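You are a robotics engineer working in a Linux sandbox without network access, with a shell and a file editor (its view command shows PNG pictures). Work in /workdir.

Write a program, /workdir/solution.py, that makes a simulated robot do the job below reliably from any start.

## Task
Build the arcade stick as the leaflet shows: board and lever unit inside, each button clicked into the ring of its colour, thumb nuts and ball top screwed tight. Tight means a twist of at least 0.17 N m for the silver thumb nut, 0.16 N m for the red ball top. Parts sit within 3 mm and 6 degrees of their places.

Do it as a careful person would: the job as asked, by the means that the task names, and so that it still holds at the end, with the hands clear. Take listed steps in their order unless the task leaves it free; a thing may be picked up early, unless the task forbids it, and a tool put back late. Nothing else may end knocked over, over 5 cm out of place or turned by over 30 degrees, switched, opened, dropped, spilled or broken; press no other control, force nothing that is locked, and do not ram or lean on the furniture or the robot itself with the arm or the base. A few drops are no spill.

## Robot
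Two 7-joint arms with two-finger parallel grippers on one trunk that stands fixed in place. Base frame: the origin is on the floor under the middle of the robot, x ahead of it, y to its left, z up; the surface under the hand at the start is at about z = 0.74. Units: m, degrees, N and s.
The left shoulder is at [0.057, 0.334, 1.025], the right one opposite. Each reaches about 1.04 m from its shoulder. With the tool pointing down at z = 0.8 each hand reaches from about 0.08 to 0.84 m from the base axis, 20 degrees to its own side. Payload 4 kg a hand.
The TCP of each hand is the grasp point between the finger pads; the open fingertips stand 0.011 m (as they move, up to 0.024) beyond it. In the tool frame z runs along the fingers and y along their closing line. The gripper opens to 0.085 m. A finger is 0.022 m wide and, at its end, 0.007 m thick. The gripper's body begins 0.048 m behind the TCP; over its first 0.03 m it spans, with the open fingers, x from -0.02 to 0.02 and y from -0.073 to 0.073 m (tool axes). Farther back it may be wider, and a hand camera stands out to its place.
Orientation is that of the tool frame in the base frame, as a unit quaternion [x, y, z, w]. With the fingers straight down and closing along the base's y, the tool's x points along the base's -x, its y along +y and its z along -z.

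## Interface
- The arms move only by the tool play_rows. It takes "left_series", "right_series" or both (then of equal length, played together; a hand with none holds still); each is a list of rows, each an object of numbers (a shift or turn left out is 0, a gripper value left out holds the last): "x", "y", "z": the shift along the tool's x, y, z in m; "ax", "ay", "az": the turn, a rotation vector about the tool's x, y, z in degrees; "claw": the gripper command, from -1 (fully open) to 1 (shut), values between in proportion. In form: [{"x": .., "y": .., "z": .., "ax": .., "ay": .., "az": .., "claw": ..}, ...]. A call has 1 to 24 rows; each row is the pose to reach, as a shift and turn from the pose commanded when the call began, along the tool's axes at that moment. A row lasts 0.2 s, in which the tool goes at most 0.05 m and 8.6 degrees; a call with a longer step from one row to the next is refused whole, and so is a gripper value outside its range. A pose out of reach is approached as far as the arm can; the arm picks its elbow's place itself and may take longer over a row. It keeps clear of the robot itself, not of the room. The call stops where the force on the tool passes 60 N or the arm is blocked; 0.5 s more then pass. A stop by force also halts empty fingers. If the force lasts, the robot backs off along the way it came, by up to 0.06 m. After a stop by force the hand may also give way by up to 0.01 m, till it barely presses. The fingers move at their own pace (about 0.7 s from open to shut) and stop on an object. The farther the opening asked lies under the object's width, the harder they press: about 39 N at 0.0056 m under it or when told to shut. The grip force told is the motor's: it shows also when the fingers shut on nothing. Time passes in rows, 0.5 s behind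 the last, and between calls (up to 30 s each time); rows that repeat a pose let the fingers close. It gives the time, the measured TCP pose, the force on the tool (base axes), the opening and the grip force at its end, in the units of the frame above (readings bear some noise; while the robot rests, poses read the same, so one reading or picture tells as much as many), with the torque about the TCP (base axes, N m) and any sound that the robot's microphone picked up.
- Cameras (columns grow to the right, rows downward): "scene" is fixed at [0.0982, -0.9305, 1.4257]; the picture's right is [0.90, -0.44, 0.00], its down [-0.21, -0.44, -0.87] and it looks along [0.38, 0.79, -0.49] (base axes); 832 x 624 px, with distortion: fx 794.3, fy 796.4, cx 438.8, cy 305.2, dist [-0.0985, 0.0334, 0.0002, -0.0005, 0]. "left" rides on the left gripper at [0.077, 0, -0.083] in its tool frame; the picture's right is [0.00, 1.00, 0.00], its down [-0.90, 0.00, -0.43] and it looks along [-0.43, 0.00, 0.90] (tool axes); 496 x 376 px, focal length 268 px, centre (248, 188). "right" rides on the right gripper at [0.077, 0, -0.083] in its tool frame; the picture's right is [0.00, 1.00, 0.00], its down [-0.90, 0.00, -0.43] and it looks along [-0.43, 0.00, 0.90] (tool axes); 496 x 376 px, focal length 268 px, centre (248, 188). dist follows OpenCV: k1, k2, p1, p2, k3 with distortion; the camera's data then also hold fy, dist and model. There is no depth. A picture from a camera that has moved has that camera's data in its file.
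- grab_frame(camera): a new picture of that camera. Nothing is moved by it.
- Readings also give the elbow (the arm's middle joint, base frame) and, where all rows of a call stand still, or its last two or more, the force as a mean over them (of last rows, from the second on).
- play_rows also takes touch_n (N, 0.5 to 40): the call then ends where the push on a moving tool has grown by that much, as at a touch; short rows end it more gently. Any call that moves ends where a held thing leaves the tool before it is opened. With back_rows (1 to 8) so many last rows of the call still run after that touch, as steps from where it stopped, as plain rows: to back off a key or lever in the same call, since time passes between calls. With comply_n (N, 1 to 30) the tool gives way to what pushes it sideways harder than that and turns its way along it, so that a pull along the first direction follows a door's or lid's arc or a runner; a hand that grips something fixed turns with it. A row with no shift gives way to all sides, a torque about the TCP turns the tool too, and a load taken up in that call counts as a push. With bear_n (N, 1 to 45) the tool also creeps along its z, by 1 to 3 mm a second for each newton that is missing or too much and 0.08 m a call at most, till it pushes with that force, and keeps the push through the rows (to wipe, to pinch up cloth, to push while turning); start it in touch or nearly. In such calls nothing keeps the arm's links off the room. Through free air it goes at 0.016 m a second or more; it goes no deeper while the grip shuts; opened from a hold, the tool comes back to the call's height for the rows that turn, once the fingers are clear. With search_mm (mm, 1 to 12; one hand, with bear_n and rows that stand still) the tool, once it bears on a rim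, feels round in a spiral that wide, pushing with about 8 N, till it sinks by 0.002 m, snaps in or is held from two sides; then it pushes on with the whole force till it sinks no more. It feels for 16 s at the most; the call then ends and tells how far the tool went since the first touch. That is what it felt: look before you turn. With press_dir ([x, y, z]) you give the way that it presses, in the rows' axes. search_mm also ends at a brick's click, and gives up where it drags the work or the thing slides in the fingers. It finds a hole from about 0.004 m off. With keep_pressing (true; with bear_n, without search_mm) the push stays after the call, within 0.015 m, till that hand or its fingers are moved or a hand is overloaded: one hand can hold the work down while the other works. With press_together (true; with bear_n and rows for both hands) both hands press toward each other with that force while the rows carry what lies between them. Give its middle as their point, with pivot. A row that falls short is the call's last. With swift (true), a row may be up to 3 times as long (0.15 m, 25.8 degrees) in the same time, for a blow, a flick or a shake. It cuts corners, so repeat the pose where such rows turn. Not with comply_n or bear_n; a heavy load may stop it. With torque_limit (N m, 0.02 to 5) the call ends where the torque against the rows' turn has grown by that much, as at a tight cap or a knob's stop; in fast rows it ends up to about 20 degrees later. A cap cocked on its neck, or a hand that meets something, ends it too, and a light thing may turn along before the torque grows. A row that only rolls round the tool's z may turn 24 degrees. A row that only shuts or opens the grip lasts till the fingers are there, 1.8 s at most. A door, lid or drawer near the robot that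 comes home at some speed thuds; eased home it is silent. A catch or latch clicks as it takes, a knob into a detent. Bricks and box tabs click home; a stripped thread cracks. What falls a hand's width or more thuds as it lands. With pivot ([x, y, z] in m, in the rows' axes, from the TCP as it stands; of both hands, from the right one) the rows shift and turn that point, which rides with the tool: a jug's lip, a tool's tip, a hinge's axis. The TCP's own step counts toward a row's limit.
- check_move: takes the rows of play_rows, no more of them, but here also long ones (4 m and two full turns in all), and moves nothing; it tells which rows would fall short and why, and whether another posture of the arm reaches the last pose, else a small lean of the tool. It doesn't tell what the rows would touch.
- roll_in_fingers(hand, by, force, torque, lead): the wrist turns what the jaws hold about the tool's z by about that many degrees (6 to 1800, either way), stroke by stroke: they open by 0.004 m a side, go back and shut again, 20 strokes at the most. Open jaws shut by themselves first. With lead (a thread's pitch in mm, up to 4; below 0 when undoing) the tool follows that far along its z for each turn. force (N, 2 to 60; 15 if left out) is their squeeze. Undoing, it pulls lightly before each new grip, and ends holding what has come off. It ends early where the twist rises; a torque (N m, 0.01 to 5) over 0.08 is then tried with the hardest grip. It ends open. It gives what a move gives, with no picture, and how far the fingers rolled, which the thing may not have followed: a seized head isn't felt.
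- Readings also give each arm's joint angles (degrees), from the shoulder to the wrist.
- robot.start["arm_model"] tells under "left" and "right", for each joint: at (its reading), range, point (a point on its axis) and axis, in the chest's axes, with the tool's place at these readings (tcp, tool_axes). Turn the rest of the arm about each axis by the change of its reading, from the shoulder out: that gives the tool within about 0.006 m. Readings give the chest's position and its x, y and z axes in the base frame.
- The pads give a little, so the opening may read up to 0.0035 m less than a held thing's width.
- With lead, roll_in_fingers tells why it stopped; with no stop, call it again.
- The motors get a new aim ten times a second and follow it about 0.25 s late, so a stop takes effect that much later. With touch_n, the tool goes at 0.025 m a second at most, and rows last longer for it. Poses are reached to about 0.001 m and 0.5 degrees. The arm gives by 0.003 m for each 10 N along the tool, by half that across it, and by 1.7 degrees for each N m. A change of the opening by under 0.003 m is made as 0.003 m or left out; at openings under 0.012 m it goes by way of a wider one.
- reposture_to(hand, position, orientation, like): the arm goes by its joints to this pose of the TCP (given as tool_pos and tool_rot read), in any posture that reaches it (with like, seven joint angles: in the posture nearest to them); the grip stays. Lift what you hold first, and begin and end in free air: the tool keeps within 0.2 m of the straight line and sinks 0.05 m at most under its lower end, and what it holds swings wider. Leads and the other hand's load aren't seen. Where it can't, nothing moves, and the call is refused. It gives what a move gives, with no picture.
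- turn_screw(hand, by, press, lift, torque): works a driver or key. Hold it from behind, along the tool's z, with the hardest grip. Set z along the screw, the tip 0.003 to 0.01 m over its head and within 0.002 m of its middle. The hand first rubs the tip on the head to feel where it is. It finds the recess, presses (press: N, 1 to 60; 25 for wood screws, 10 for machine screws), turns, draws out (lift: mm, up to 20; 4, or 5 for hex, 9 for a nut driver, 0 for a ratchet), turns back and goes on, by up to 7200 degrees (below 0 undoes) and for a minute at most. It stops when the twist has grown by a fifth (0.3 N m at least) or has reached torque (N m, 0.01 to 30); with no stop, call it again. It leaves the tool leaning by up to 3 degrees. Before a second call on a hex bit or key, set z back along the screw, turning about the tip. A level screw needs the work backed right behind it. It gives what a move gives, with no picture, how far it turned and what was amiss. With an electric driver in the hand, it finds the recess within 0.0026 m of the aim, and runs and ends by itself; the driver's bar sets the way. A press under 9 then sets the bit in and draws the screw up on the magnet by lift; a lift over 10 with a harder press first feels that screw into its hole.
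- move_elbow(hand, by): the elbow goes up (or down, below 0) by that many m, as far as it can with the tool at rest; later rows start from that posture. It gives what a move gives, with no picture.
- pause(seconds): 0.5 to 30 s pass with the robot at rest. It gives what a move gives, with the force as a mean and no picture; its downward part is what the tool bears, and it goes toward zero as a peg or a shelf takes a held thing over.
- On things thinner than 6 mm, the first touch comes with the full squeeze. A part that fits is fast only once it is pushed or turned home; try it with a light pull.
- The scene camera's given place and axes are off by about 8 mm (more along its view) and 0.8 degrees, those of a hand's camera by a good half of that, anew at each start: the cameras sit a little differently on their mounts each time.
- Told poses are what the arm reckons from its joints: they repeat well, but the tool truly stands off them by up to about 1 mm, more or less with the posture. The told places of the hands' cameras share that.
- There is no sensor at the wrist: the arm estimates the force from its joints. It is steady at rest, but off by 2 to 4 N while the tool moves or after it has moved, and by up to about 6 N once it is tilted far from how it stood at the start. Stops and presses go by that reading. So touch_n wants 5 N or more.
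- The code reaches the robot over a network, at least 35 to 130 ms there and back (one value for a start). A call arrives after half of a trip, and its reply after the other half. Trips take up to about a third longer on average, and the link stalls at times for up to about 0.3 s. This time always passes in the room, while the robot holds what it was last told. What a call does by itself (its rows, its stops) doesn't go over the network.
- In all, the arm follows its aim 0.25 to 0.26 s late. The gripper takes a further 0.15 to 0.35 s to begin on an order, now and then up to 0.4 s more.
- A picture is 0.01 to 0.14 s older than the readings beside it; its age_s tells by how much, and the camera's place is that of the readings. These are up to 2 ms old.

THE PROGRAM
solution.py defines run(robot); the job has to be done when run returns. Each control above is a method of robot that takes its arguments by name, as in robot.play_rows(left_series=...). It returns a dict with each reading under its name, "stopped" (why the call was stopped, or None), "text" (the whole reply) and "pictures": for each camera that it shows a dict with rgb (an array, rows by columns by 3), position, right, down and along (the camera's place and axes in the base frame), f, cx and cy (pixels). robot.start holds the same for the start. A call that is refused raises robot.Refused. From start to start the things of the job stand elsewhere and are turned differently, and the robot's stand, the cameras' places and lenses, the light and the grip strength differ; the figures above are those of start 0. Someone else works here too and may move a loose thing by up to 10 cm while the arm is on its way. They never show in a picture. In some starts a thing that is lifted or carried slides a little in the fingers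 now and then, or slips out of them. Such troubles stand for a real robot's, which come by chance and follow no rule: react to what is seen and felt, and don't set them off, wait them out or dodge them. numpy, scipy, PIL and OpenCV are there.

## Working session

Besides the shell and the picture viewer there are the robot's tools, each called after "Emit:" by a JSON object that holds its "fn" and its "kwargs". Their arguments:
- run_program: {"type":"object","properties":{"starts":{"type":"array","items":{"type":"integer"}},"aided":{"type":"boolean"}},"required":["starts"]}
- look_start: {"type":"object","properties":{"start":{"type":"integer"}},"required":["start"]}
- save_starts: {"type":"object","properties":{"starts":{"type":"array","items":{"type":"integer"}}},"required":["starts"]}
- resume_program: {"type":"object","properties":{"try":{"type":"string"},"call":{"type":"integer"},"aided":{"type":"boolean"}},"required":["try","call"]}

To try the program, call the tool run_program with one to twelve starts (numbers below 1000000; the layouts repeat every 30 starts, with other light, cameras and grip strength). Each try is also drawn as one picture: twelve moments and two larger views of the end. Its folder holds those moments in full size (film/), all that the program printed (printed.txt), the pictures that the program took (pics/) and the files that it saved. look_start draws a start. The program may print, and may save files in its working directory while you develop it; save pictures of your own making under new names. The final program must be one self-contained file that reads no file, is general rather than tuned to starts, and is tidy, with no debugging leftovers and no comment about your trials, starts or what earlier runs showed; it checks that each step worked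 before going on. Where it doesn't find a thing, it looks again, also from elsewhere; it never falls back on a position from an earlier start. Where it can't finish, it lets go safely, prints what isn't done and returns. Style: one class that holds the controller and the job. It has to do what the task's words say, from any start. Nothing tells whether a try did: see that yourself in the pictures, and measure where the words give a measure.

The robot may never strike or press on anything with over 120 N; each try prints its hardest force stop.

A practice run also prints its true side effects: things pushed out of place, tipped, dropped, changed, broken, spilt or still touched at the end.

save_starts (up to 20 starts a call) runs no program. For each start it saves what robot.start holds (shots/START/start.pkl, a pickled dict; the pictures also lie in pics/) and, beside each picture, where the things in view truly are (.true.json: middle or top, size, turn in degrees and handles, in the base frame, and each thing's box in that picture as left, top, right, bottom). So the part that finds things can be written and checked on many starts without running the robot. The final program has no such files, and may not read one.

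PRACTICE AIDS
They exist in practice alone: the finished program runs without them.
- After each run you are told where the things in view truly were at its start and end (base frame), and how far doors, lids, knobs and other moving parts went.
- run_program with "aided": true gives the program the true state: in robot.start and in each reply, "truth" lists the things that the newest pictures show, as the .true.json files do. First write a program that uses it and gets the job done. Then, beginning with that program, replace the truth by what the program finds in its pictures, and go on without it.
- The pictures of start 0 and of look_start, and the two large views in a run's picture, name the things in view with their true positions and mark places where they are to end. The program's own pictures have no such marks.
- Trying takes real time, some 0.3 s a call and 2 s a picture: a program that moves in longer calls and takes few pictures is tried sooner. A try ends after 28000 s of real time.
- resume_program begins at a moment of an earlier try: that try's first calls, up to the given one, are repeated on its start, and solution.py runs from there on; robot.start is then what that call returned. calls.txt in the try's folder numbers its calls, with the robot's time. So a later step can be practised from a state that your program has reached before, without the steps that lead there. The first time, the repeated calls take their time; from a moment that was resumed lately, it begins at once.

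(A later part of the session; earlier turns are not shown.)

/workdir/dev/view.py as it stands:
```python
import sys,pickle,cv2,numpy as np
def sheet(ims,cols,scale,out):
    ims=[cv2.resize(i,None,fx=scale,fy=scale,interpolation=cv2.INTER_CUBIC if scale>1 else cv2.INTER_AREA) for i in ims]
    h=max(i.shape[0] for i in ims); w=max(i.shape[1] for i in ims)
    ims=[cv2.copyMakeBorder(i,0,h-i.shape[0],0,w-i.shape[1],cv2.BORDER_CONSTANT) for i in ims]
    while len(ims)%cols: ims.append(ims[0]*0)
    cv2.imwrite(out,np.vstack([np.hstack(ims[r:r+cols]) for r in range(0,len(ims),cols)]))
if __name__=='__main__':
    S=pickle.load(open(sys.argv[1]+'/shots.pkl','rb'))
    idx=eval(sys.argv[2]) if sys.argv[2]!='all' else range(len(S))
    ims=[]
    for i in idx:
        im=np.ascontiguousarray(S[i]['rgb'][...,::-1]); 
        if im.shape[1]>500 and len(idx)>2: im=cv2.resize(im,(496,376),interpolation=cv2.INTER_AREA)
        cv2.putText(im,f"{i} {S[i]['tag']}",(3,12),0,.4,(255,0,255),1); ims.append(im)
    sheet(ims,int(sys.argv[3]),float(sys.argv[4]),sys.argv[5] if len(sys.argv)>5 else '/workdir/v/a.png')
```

View /workdir/v/a.png

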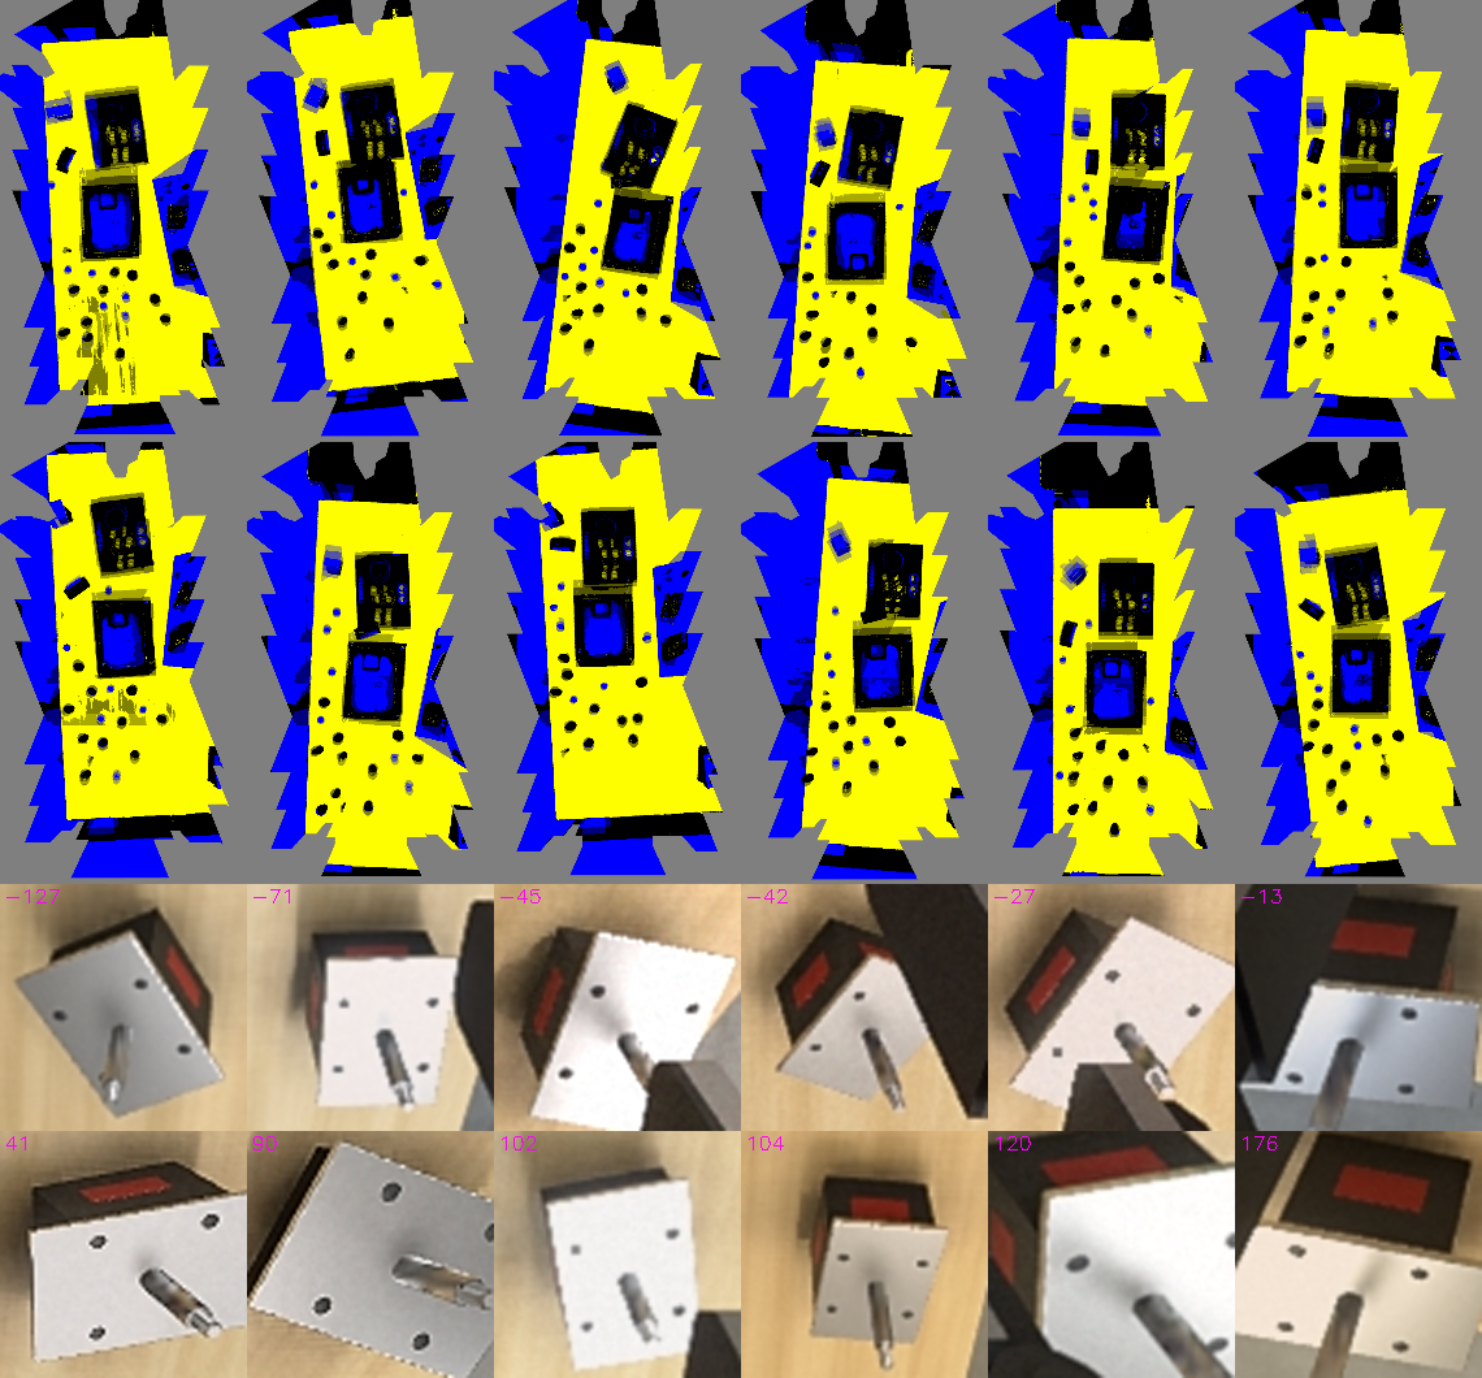

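```bash
cd /workdir && cat src/parts/a_geometry.py
```

```text
"""Builds the arcade stick in the order of its leaflet.

The left hand does the assembly; the right hand brings over what the left cannot reach.
Lengths are millimetres, angles degrees and poses 4 x 4 matrices in the base frame.
"""
from types import SimpleNamespace

import cv2
import numpy as np
from scipy.spatial.transform import Rotation

# ---------------------------------------------------------------------------- geometry


def turn(vector):
    return Rotation.from_rotvec(vector, degrees=True).as_matrix()


def turn_of(matrix):
    return Rotation.from_matrix(matrix[:3, :3]).as_rotvec(degrees=True)


def frame(position=(0, 0, 0), rotation=np.eye(3)):
    pose = np.eye(4)
    pose[:3, :3], pose[:3, 3] = rotation, position
    return pose


def upright(position, yaw=0.0):
    return frame(position, turn([0, 0, yaw]))


def shifted(pose, shift):
    return frame(shift) @ pose


def raised(pose, height):
    return shifted(pose, (0, 0, height))


def turned(pose, vector, about):
    return frame(about, turn(vector)) @ shifted(pose, -np.asarray(about))


def origin(pose):
    return pose[:3, 3].copy()


def yaw_of(pose):
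    return np.degrees(np.arctan2(-pose[0, 1], pose[1, 1]))


def tilt_of(pose):
    return np.degrees(np.arccos(np.clip(pose[2, 2], -1, 1)))


def placed(pose, points):
    return np.asarray(points, float) @ pose[:3, :3].T + pose[:3, 3]


def apart(first, second):
    """Level distance between the origins of two poses."""
    return np.linalg.norm(first[:2, 3] - second[:2, 3])


def wrap(angle):
    return (angle + 180) % 360 - 180


def circle(radius, z, x=0.0, y=0.0, count=32):
    angles = np.arange(count) * 2 * np.pi / count
    return np.column_stack([x + radius * np.cos(angles), y + radius * np.sin(angles), np.full(count, z)])


def rectangle(length, width, z, x=0.0, y=0.0):
    corners = ((-1, -1), (1, -1), (1, 1), (-1, 1))
    return np.array([(x + i * length / 2, y + j * width / 2, z) for i, j in corners], float)


def edges(outline, inside=0, spacing=5.0):
    """Rows of point, tangent and polarity along an outline; inside is 1 if it is brighter, -1 if darker."""
    rows = []
    for start, end in zip(outline, np.roll(outline, -1, axis=0)):
        length = np.linalg.norm(end - start)
        count = max(1, int(length / spacing))
        rows += [[*(start + (end - start) * (k + 0.5) / count), *(end - start) / length, inside] for k in range(count)]
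    return np.array(rows)


def block(xs, ys, zs):
    return np.stack(np.meshgrid(xs, ys, zs), -1).reshape(-1, 3).astype(float)


# ---------------------------------------------------------------------------- robot and parts

TABLE = 740.0
MAP_CORNER, MAP_SIZE = np.array([150.0, -650.0]), (950, 1700)
SHOULDER = {"left": np.array([60.0, 330.0, 1025.0]), "right": np.array([60.0, -330.0, 1025.0])}
ARM_REACH, WRIST_TO_TCP, FULL_OPENING = 722.0, 310.0, 85.0


def tip_reach(opening):
    """How far the fingertips stand beyond the TCP."""
    return np.sqrt(58.0 ** 2 - (opening / 2 - 5) ** 2) - 33.7


def finger_blocks(opening):
    """Half width, inner face, outer face and lower end of the stepped parts of the finger on the tool's +y."""
    half, tip = opening / 2, tip_reach(opening)
    return [(11, half, half + 8, tip), (11, half, half + 18, tip - 15), (20, half, half + 34, tip - 38)]


STUDS = [(-123, 78), (123, 78), (123, -78), (-123, -78)]
PEGS = [(7, 24), (7, 4), (89, 14)]
SHAFT = (-78, -8)
RINGS = [("white", -8, 68), ("white", 31, 68),
         ("red", -8, 6), ("yellow", 31, 20), ("green", 70, 20), ("blue", 109, 16),
         ("red", -8, -33), ("yellow", 31, -19), ("green", 70, -19), ("blue", 109, -23)]
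CASE_RIM, PANEL_TOP, REST_HEIGHT = 51.6, 5.0, 22.0
SEATS = {"board": frame((48, 14, 15)), "lever": frame((*SHAFT, 10.3)), "panel": frame((0, 0, CASE_RIM))}


def hole_radius(colour):
    return 12 if colour == "white" else 15


def model(solids, **details):
    """A thing in its own frame, whose origin is under its middle.

    solids are outlines filled down to the table, marks are edges seen from above, and hull holds the points
    whose outline is its silhouette. At the height face it shows patches: colour, sign, outlines and cut-outs.
    A round part is gripped across width with the fingertips at the height tips.
    """
    return SimpleNamespace(**{"solids": solids, "marks": np.zeros((0, 7)), "hull": None, "symmetry": 0, **details})


def round_model(colour, profile, face, tips, count=1, marks=(), patches=None):
    radius = max(r for r, _ in profile)
    around = [circle(radius + 8, 0)], [circle(radius + 3, 0)]
    patches = patches or [(colour, 1, [circle(0.85 * radius, 0)], [])]
    solids = [circle(r, z) for r, z in profile]
    return model(solids, hull=np.vstack([edges(outline) for outline in solids]),
                 marks=np.vstack([np.zeros((0, 7)), *marks]), colour=colour, face=face, tips=tips, count=count,
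                 width=2 * radius, patches=2 * patches + [(colour, -1, *around), ("table", 1, *around)])


def pads_model(opening):
    """The outline of the two finger pads as the hand's own camera sees it, in the tool frame."""
    half, tip = opening / 2, tip_reach(opening)
    lines = np.array([[(-11, half, tip - 6), (-11, half, tip - 28)], [(6, half, tip), (-6, half, tip)],
                      [(10.15, half + 1, tip - 0.85), (10.15, half + 4, tip - 0.85)]])
    rows = [[*point, *(end - start) / np.linalg.norm(end - start), -side]
            for side in (-1, 1) for start, end in lines * (1, side, 1) for point in np.linspace(start, end, 10)]
    return model([], marks=np.array(rows))


MODELS = {
    "case": model(
        [rectangle(280, 10, CASE_RIM, y=y) for y in (-90, 90)] + [rectangle(10, 190, CASE_RIM, x) for x in (-135, 135)]
        + [rectangle(280, 190, 10), rectangle(60, 60, 16, *SHAFT)] + [circle(2.5, 68, *stud) for stud in STUDS]
        + [rectangle(26, 26, CASE_RIM, *stud) for stud in STUDS],
        marks=np.vstack([edges(rectangle(280, 190, CASE_RIM)), edges(rectangle(260, 170, CASE_RIM), -1)]
                        + [edges(circle(5, 15, *peg), 1) for peg in PEGS]),
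        face=CASE_RIM, symmetry=180,
        patches=[("wood", 1, [rectangle(280, 190, 0)], [rectangle(260, 170, 0)]),
                 ("wood", -1, [rectangle(304, 214, 0)], [rectangle(284, 194, 0)]),
                 ("table", -1, [rectangle(240, 150, 0)], [])]),
    "panel": model(
        [rectangle(280, 190, PANEL_TOP)],
        marks=np.vstack([edges(circle(hole_radius(colour) + out, PANEL_TOP, x, y), inside)
                         for colour, x, y in RINGS for out, inside in ((4, 1), (0, -1))]
                        + [edges(rectangle(280, 190, PANEL_TOP), -1)]),
        face=PANEL_TOP, symmetry=360,
        patches=[(colour, 1, [circle(20, 0, x, y)], [circle(14, 0, x, y)]) for colour, x, y in RINGS[2:]]
        + [("purple", 1, [rectangle(280, 190, 0)], [rectangle(160, 95, 0, 50, -5)]),
           ("purple", -1, [rectangle(304, 214, 0)], [rectangle(284, 194, 0)])] * 2),
    "board": model(
        [rectangle(96, 45, 1.6)] + [rectangle(62, 8, 10.6, 1.2, y) for y in (-18.5, 18.5)],
        marks=np.vstack([edges(rectangle(96, 45, 1.6), 0, 3)]
                        + [edges(rectangle(62, 8, 10.6, 1.2, y), 0, 3) for y in (-18.5, 18.5)]
                        + [edges(circle(2.2, 1.6, x - 48, y - 14, 12), 1) for x, y in PEGS]),
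        face=5.0, symmetry=360,
        patches=[("green", 1, [rectangle(96, 45, 0)], [rectangle(64, 10, 0, 1.2, 18.5)]),
                 ("green", -1, [rectangle(112, 61, 0)], [rectangle(100, 49, 0)])] * 2
        + [("pale", 1, [rectangle(62, 8, 0, 1.2, 18.5)], [])]),
    "lever": model(
        [rectangle(54, 84, 41.2), circle(4.5, 69), circle(3, 80)],
        marks=np.vstack([edges(rectangle(54, 84, 41.2), 0, 3)]
                        + [edges(circle(2.8, 41.2, x, y, 12), -1) for x in (-19, 19) for y in (-19, 19)]),
        face=41.2, symmetry=180,
        patches=[("pale", 1, [rectangle(52, 82, 0)], []), ("pale", -1, [rectangle(78, 108, 0)], [rectangle(58, 88, 0)])]),
    **{colour: round_model(colour, [(14.6, 0), (16.5, 20.5), (16.5, 23.5), (12.5, 28.5), (5, 30)], 21, 16, 2,
                           [edges(circle(12.5, 28.5))]) for colour in ("red", "yellow", "green", "blue")},
    "white": round_model("pale", [(11.6, 0), (13.6, 19), (13.6, 22), (9.6, 27.3), (4, 28.5)], 22, 15, 2,
                         [edges(circle(9.6, 27.3))]),
    "nut": round_model("pale", [(12.5, 4), (12.5, 12.7)], 12.7, 4, 4,
                       [edges(circle(12.5, 12.7)), edges(circle(2.6, 12.7, count=16), -1)]),
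    "cover": round_model("dark", [(7, 0), (7, 28.6)], 14, 16),
    "washer": round_model("dark", [(19, 0), (19, 2)], 2, -2.5, marks=[edges(circle(7.4, 2), 1)],
                          patches=[("dark", 1, [circle(17, 0)], [circle(9, 0)])]),
    "ball": round_model("red", [(17.4 * np.cos(angle), 15.5 + 17.4 * np.sin(angle))
                                for angle in np.radians(np.arange(-60, 81, 10))], 15.5, 6),
    "spool": model([circle(20, 5), circle(10, 13), circle(6, 19)]),
    "rest": model([rectangle(14, 104, REST_HEIGHT, x) for x in (-70, 70)] + [rectangle(140, 14, 8)]),
}
ROUND = [kind for kind, shape in MODELS.items() if shape.hull is not None]
STANDS_AT = {"panel": REST_HEIGHT, "washer": 13.0}
```

```bash
cd /workdir && cat src/parts/b_vision.py && cat dev/lib.py && cat src/survey_test.py
```

```text
# ---------------------------------------------------------------------------- pictures


def tones(rgb):
    """Per pixel the logarithms of red over green, green over blue and brightness."""
    logs = np.log(cv2.GaussianBlur(rgb.astype(np.float32), (0, 0), 0.8) + 4)
    return np.stack([logs[..., 0] - logs[..., 1], logs[..., 1] - logs[..., 2], logs.max(axis=2)], -1)


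def colour_masks(rgb, table_tone):
    """Which pixels show each colour, with the oak of the table as the white balance."""
    red, yellow, light = np.moveaxis(tones(rgb) - table_tone + (0.13, 0.29, 0), -1, 0)
    strength, hue = np.hypot(red, yellow), np.degrees(np.arctan2(yellow, red))

    def coloured(middle, spread, least):
        return (abs(wrap(hue - middle)) < spread) & (strength > least) & (light > -1.9)

    return {"table": (abs(red - 0.11) < 0.09) & (abs(yellow - 0.29) < 0.12) & (light > -1.2),
            "wood": coloured(56, 12, 0.35) & (red > 0.2), "red": coloured(3, 24, 0.3), "yellow": coloured(88, 16, 0.5),
            "green": coloured(148, 28, 0.25), "blue": coloured(228, 22, 0.3), "purple": coloured(285, 35, 0.14),
            "pale": (strength < 0.15) & (light > -0.8), "dark": (strength < 0.2) & (light < -0.65) | (light < -1.3)}


def project(view, points):
    local = placed(np.linalg.inv(view.camera), points)
    return local[..., :2] / np.maximum(local[..., 2:], 1.0) * view.focal + view.centre


def sample(image, pixels):
    pixels = pixels.astype(np.float32)
    return cv2.remap(image, pixels[..., 0], pixels[..., 1], cv2.INTER_CUBIC, borderMode=cv2.BORDER_REPLICATE)


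def fill(image, outline, value):
    hull = cv2.convexHull(np.clip(np.round(outline[:, :2] * 8), -1e5, 1e5).astype(np.int32))
    cv2.fillConvexPoly(image, hull, float(value), shift=3)


def lookup(image, points):
    """The values of an image at the nearest pixels, 0 outside it."""
    cells = np.round(points[..., :2]).astype(int)
    inside = np.clip(cells, 0, np.array(image.shape[::-1]) - 1)
    return image[inside[..., 1], inside[..., 0]] * (cells == inside).all(axis=-1)


def on_map(image, points):
    return lookup(image, points[..., :2] - MAP_CORNER)


def from_above(views, colour, height, cell):
    """A map of the level plane at that height: 1 where it shows the colour, -1 where not, 0 where unseen."""
    size = (MAP_SIZE[0] // cell, MAP_SIZE[1] // cell)
    plane = np.array([[cell, 0, MAP_CORNER[0]], [0, cell, MAP_CORNER[1]], [0, 0, height], [0, 0, 1]])
    total = 0
    for view in views:
        lens = np.array([[view.focal, 0, view.centre[0]], [0, view.focal, view.centre[1]], [0, 0, 1]])
        votes = np.dstack([view.clear * (2.0 * view.masks[colour] - 1), view.clear]).astype(np.float32)
        total += cv2.warpPerspective(votes, lens @ (np.linalg.inv(view.camera) @ plane)[:3], size,
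                                     flags=cv2.INTER_LINEAR | cv2.WARP_INVERSE_MAP)
    return total[..., 0] / np.maximum(total[..., 1], 1)


def match_patches(views, kind, foot, least, cell=2):
    """Scores and poses, best first, at which the views show the colour patches of that kind of thing."""
    shape = MODELS[kind]
    half = int(max(np.linalg.norm(patch[2][0], axis=1).max() for patch in shape.patches) / cell) + 1
    maps = {colour: from_above(views, colour, foot + shape.face, cell) for colour in {p[0] for p in shape.patches}}
    left, top, width, height = cv2.boundingRect(np.uint8(next(iter(maps.values())) != 0))
    best, best_yaw = np.full((height, width), -1, np.float32), np.zeros((height, width))
    for yaw in range(0, max(shape.symmetry, 1), 3):
        kernels = dict.fromkeys(maps, 0)
        for colour, sign, outlines, cutouts in shape.patches:
            patch = np.zeros((2 * half + 1,) * 2, np.float32)
            for value, group in ((1, outlines), (0, cutouts)):
                for outline in group:
                    fill(patch, outline @ turn([0, 0, -yaw]) / cell + half, value)
            kernels[colour] += sign * patch / patch.sum() / len(shape.patches)
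        score = sum(cv2.filter2D(maps[colour][top:top + height, left:left + width], -1, kernels[colour],
                                 borderType=cv2.BORDER_CONSTANT) for colour in maps)
        best_yaw[score > best] = yaw
        best = np.maximum(best, score)
    found = []
    while best.size and best.max() > least and len(found) < 12:
        row, column = np.unravel_index(best.argmax(), best.shape)
        spot = MAP_CORNER + cell * np.array([left + column, top + row])
        found.append((best[row, column], upright((*spot, foot), best_yaw[row, column])))
        cv2.circle(best, (int(column), int(row)), half, -1, -1)
    return found


def in_sight(view, points, relief):
    """Which points are in the picture and hidden neither by the hand nor by what stands on the table."""
    seen = lookup(view.clear, project(view, points)) > 0
    if relief is not None:
        rays = origin(view.camera) - points
        path = points[:, None] + rays[:, None] / rays[:, None, 2:] * np.arange(2.0, 80.0, 2.0)[:, None]
        seen &= (on_map(relief, path) < path[..., 2]).all(axis=1)
    return seen


def expected_edges(view, shape, pose):
    """Points, tangents and polarities of the edges that a thing shows to the view."""
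    rows = shape.marks
    if shape.hull is not None:
        pixels = project(view, placed(pose, shape.hull[:, :3])).astype(np.float32)
        rows = np.vstack([rows, shape.hull[cv2.convexHull(pixels, returnPoints=False).ravel()]])
    return placed(pose, rows[:, :3]), rows[:, 3:6] @ pose[:3, :3].T, rows[:, 6]


def find_edges(view, points, tangents, inside, reach):
    """Normals of the expected edges, and the offset along them and contrast of the edge that the picture shows."""
    pixels = project(view, points)
    along = project(view, points + 0.1 * tangents) - pixels
    normals = along[:, ::-1] * (-1, 1) / np.maximum(np.linalg.norm(along, axis=1, keepdims=True), 1e-9)
    steps = np.arange(-reach - 1, reach + 1.01, 0.5)
    profile = sample(view.image, pixels[:, None] + normals[:, None] * steps[:, None])
    change = profile[:, 2:] - profile[:, :-2]
    contrast = np.linalg.norm(change, axis=2) * (change.sum(axis=2) * inside[:, None] <= 0)
    before, at, after = contrast[:, :-2], contrast[:, 1:-1], contrast[:, 2:]
    peaks = at * ((at >= before) & (at >= after))
    best = np.arange(len(points)), np.argmax(peaks / (1 + (steps[2:-2] / reach) ** 2), axis=1)
    bend = np.minimum(before[best] - 2 * at[best] + after[best], -1e-6)
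    offsets = steps[2:-2][best[1]] + np.clip(0.25 * (before[best] - after[best]) / bend, -0.25, 0.25)
    return normals, offsets, peaks[best]


def fit_edges(views, shape, pose, freedom, relief=None, reaches=(6, 4, 3, 2, 1.5), mount_freedom=(0,) * 6):
    """Moves a pose until the model's edges lie on those in the views.

    freedom is how far each of its shifts and turns may be off, mount_freedom the same for the camera on the hand.
    The result holds the pose, the change of the mount, how many edge points were in sight and the share of them met.
    """
    scale = np.array([*freedom, *mount_freedom], float)
    result = SimpleNamespace(pose=pose, mount=np.eye(4), seen=0, support=0.0)
    gone = np.zeros(12)
    for reach in reaches:
        slopes, misses, contrasts = [], [], []
        for view in views:
            view = SimpleNamespace(**{**vars(view), "camera": view.camera @ result.mount})
            points, tangents, inside = expected_edges(view, shape, result.pose)
            seen = in_sight(view, points, relief)
            if not seen.any():
                continue
            points = points[seen]
            normals, offsets, contrast = find_edges(view, points, tangents[seen], inside[seen], reach)
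            local = placed(np.linalg.inv(view.camera), points)
            depth = local[:, 2:]
            pull = np.column_stack([normals, -(normals * local[:, :2] / depth).sum(axis=1)]) * view.focal / depth
            push = pull @ view.camera[:3, :3].T
            slopes.append(np.hstack([push, np.radians(np.cross(points - origin(result.pose), push)),
                                     -pull, -np.radians(np.cross(local, pull))]) * scale)
            misses.append(offsets)
            contrasts.append(contrast)
        if not slopes:
            return SimpleNamespace(pose=pose, mount=np.eye(4), seen=0, support=0.0)
        slopes, misses, met = np.vstack(slopes), np.concatenate(misses), np.concatenate(contrasts) > 5
        step = np.zeros(12)
        for spread in np.linspace(0.8, 0.2, 8) * reach:
            weighted = slopes.T * met / (1 + ((misses - slopes @ step) / spread) ** 2)
            step = np.linalg.solve(weighted @ slopes + np.eye(12), weighted @ misses - gone)
        gone += step
        change = step * scale
        result.pose = shifted(turned(result.pose, change[3:6], origin(result.pose)), change[:3])
        result.mount = result.mount @ frame(change[6:9], turn(change[9:]))
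        result.seen, result.support = len(met), np.mean(met & (abs(misses - slopes @ step) < 0.9))
    return result


def draw_solids(relief, kind, pose):
    """Raises the map of heights to the top of a thing."""
    for outline in MODELS[kind].solids:
        points = placed(pose, outline)
        cells = points[:, :2] - MAP_CORNER
        low, high = np.maximum(cells.min(axis=0), 0).astype(int), np.maximum(cells.max(axis=0), 0).astype(int) + 2
        window = relief[low[1]:high[1], low[0]:high[0]]
        if window.size:
            solid = np.zeros_like(window)
            fill(solid, cells - low, points[:, 2].max())
            np.maximum(window, solid, out=window)
import sys,glob,pickle,time; sys.path.insert(0,'/workdir/dev')
import view as VW
exec(open('/workdir/src/parts/a_geometry.py').read()+open('/workdir/src/parts/b_vision.py').read())
np.set_printoptions(linewidth=200,suppress=True,precision=2)
def mkview(s,mount=np.eye(4),margin=6):
    h=s['cam']; R=Rotation.from_matrix(np.array([s['right'],s['down'],s['along']]).T).as_matrix(); told=frame(1000*np.array(s['position']),R)
    v=SimpleNamespace(rgb=s['rgb'],image=cv2.GaussianBlur(s['rgb'].astype(np.float32),(0,0),.7),told=told,camera=told@mount,focal=s['f'],centre=np.array([s['cx'],s['cy']])-.5,tag=s['tag'],hand=h,
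       tool=frame(1000*np.array(s['st'][h+'_tool_pos']),Rotation.from_quat(s['st'][h+'_tool_rot']).as_matrix()),opening=1000*s['st'][h+'_gripper_width'])
    v.clear=np.zeros(s['rgb'].shape[:2],np.uint8); v.clear[3:330,3:-3]=1
    for hw,a,b,z in finger_blocks(v.opening):
        for sd in(-1,1): fill(v.clear,project(v,placed(v.tool,block([-hw-margin,hw+margin],[sd*(a-margin),sd*(b+margin)],[z+margin,z-30]))),0)
    return v
def tone(vs):
    F=np.concatenate([tones(v.rgb)[v.rgb.max(2)<250] for v in vs]); m=(F[:,0]+F[:,1]>.25)&(F[:,0]+F[:,1]<.9)&(F[:,2]>4.6); return np.median(F[m],0)
def truths(S):
    T={}
    for s in S:
        for t in s['st']['truth']: T[(t['name'],*t['centre'])]=t
    return list(T.values())
def draw(v,items,sc=2):
    im=cv2.resize(v.rgb[...,::-1],None,fx=sc,fy=sc,interpolation=cv2.INTER_CUBIC)
    for shape,pose in items:
        for u in project(v,expected_edges(v,MODELS[shape] if isinstance(shape,str) else shape,pose)[0]):
            if abs(u).max()<2000: cv2.circle(im,(int(round((u[0]+.5)*sc-.5)),int(round((u[1]+.5)*sc-.5))),1,(255,255,0),-1)
    return im
def load(d):
    S=pickle.load(open(d+'/shots.pkl','rb')); V=[]
    for h in('left','right'):
        sv=[mkview(s) for s in S if s['cam']==h and s['tag']=='survey']; v=sv[0]; tn=tone(sv)
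        v.image=np.minimum(np.max([x.image for x in sv],0),127); v.clear[:]=1
        r=fit_edges([v],pads_model(v.opening),v.tool,(0,)*6,mount_freedom=(5,5,8,0,0,0),reaches=(24,20,16,10,6,4,3,2,2))
        for s in S:
            if s['cam']==h: v=mkview(s,r.mount,1.5); v.masks=colour_masks(v.rgb,tn); V.append(v)
    return V,truths(S)
import numpy as np, pickle, time, cv2
from scipy.spatial.transform import Rotation
SHOULDER = {"left": np.array([0.06, 0.33, 1.025]), "right": np.array([0.06, -0.33, 1.025])}
def turn(vector): return Rotation.from_rotvec(vector, degrees=True).as_matrix()
def turn_of(matrix): return Rotation.from_matrix(matrix).as_rotvec(degrees=True)
def wrap(a): return (a+180)%360-180
def pointing_down(yaw, lean=0.0): return turn([0,0,yaw]) @ turn([0,180-lean,0])
def yaw_of(R): return np.degrees(np.arctan2(-R[0,1],R[1,1]))
class M:
    def __init__(s,robot):
        s.robot=robot; s.state=dict(robot.start); s.aim={h:s.pose(h) for h in SHOULDER}; s.meta=[]; s.log=open('log.txt','w')
    def pose(s,h): return np.array(s.state[h+'_tool_pos']), Rotation.from_quat(s.state[h+'_tool_rot']).as_matrix()
    def play(s,h,poses,**kw):
        for k in range(0,len(poses),20):
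            p0,R0=s.aim[h]; part=poses[k:k+20]
            rows=[dict(zip(('x','y','z','ax','ay','az'),map(float,[*(R0.T@(p-p0)),*turn_of(R0.T@R)]))) for p,R in part]
            s.state.update(s.robot.play_rows(**{h+'_series':rows},**kw)); s.aim[h]=part[-1]
            if s.state['stopped']: print('STOP',s.state['stopped']); s.aim[h]=s.pose(h); return
        p,R=s.pose(h); a,A=s.aim[h]
        print(h,np.round((p-a)*1000,1),np.round(turn_of(R@A.T),2),s.state[h+'_joint angles'],s.state['time'],file=s.log if np.linalg.norm(p-a)<.003 else None)
        s.aim[h]=(a+0.3*(p-a), turn(0.3*turn_of(R@A.T))@A)
    def move(s,h,p,R):
        p=np.array(p,float); p0,R0=s.aim[h]
        az=lambda v: np.degrees(np.arctan2(v[1]-SHOULDER[h][1],v[0]-SHOULDER[h][0]))
        j=s.state[h+'_joint angles'][6]*(1 if h=='right' else -1)
        now=j+wrap(yaw_of(R0)-az(p0)-180-j); twist=wrap(yaw_of(R)-az(p)-180)-now+az(p)-az(p0)
        n=int(np.ceil(max(np.linalg.norm(p-p0)/0.048,abs(twist)/8.2))); rest=turn_of((turn([0,0,twist])@R0).T@R)
        s.play(h,[(p0+(p-p0)*f,turn([0,0,twist*f])@R0@turn(rest*f)) for f in list(np.arange(1,n+1)/n)+[1]])
    def shot(s,h,tag):
        r=s.robot.grab_frame(camera=h); s.state.update(r); pic=dict(r['pictures'][h])
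        s.meta.append(dict(pic,tag=tag,cam=h,st={k:v for k,v in s.state.items() if k not in('pictures','text','arm_model')}))
def run(robot):
    m=M(robot)
    P=[t for t in robot.start['truth'] if t['name']=='top panel'][0]['centre']
    m.move('left',[.55,.72,.97],pointing_down(120)); m.shot('left','survey')
    for x,y in ((.62,.02),(.64,-.13),(.62,-.28)):
        m.move('right',[x,y,.97],pointing_down(-90)); m.shot('right','survey')
    for x,y,yaw in ((.6,-.1,-90),(.6,-.1,180),(.6,-.1,100)):
        m.move('right',[x,y,.87],pointing_down(yaw)); m.shot('right','cal')
    m.move('right',[.42,-.45,.97],pointing_down(120))
    for y in (.56,.40,.24,.08):
        m.move('left',[.57,y,.97],pointing_down(90)); m.shot('left','survey')
    for yaw,z in ((90,.85),(190,.88),(290,.85)):
        p=np.array([P[0],P[1]-.04,z]); d=p[:2]-SHOULDER['left'][:2]; p[:2]=SHOULDER['left'][:2]+d*min(1,.67/np.linalg.norm(d))
        m.move('left',p,pointing_down(yaw)); m.shot('left','panel')
    pickle.dump(m.meta,open('shots.pkl','wb'))
```

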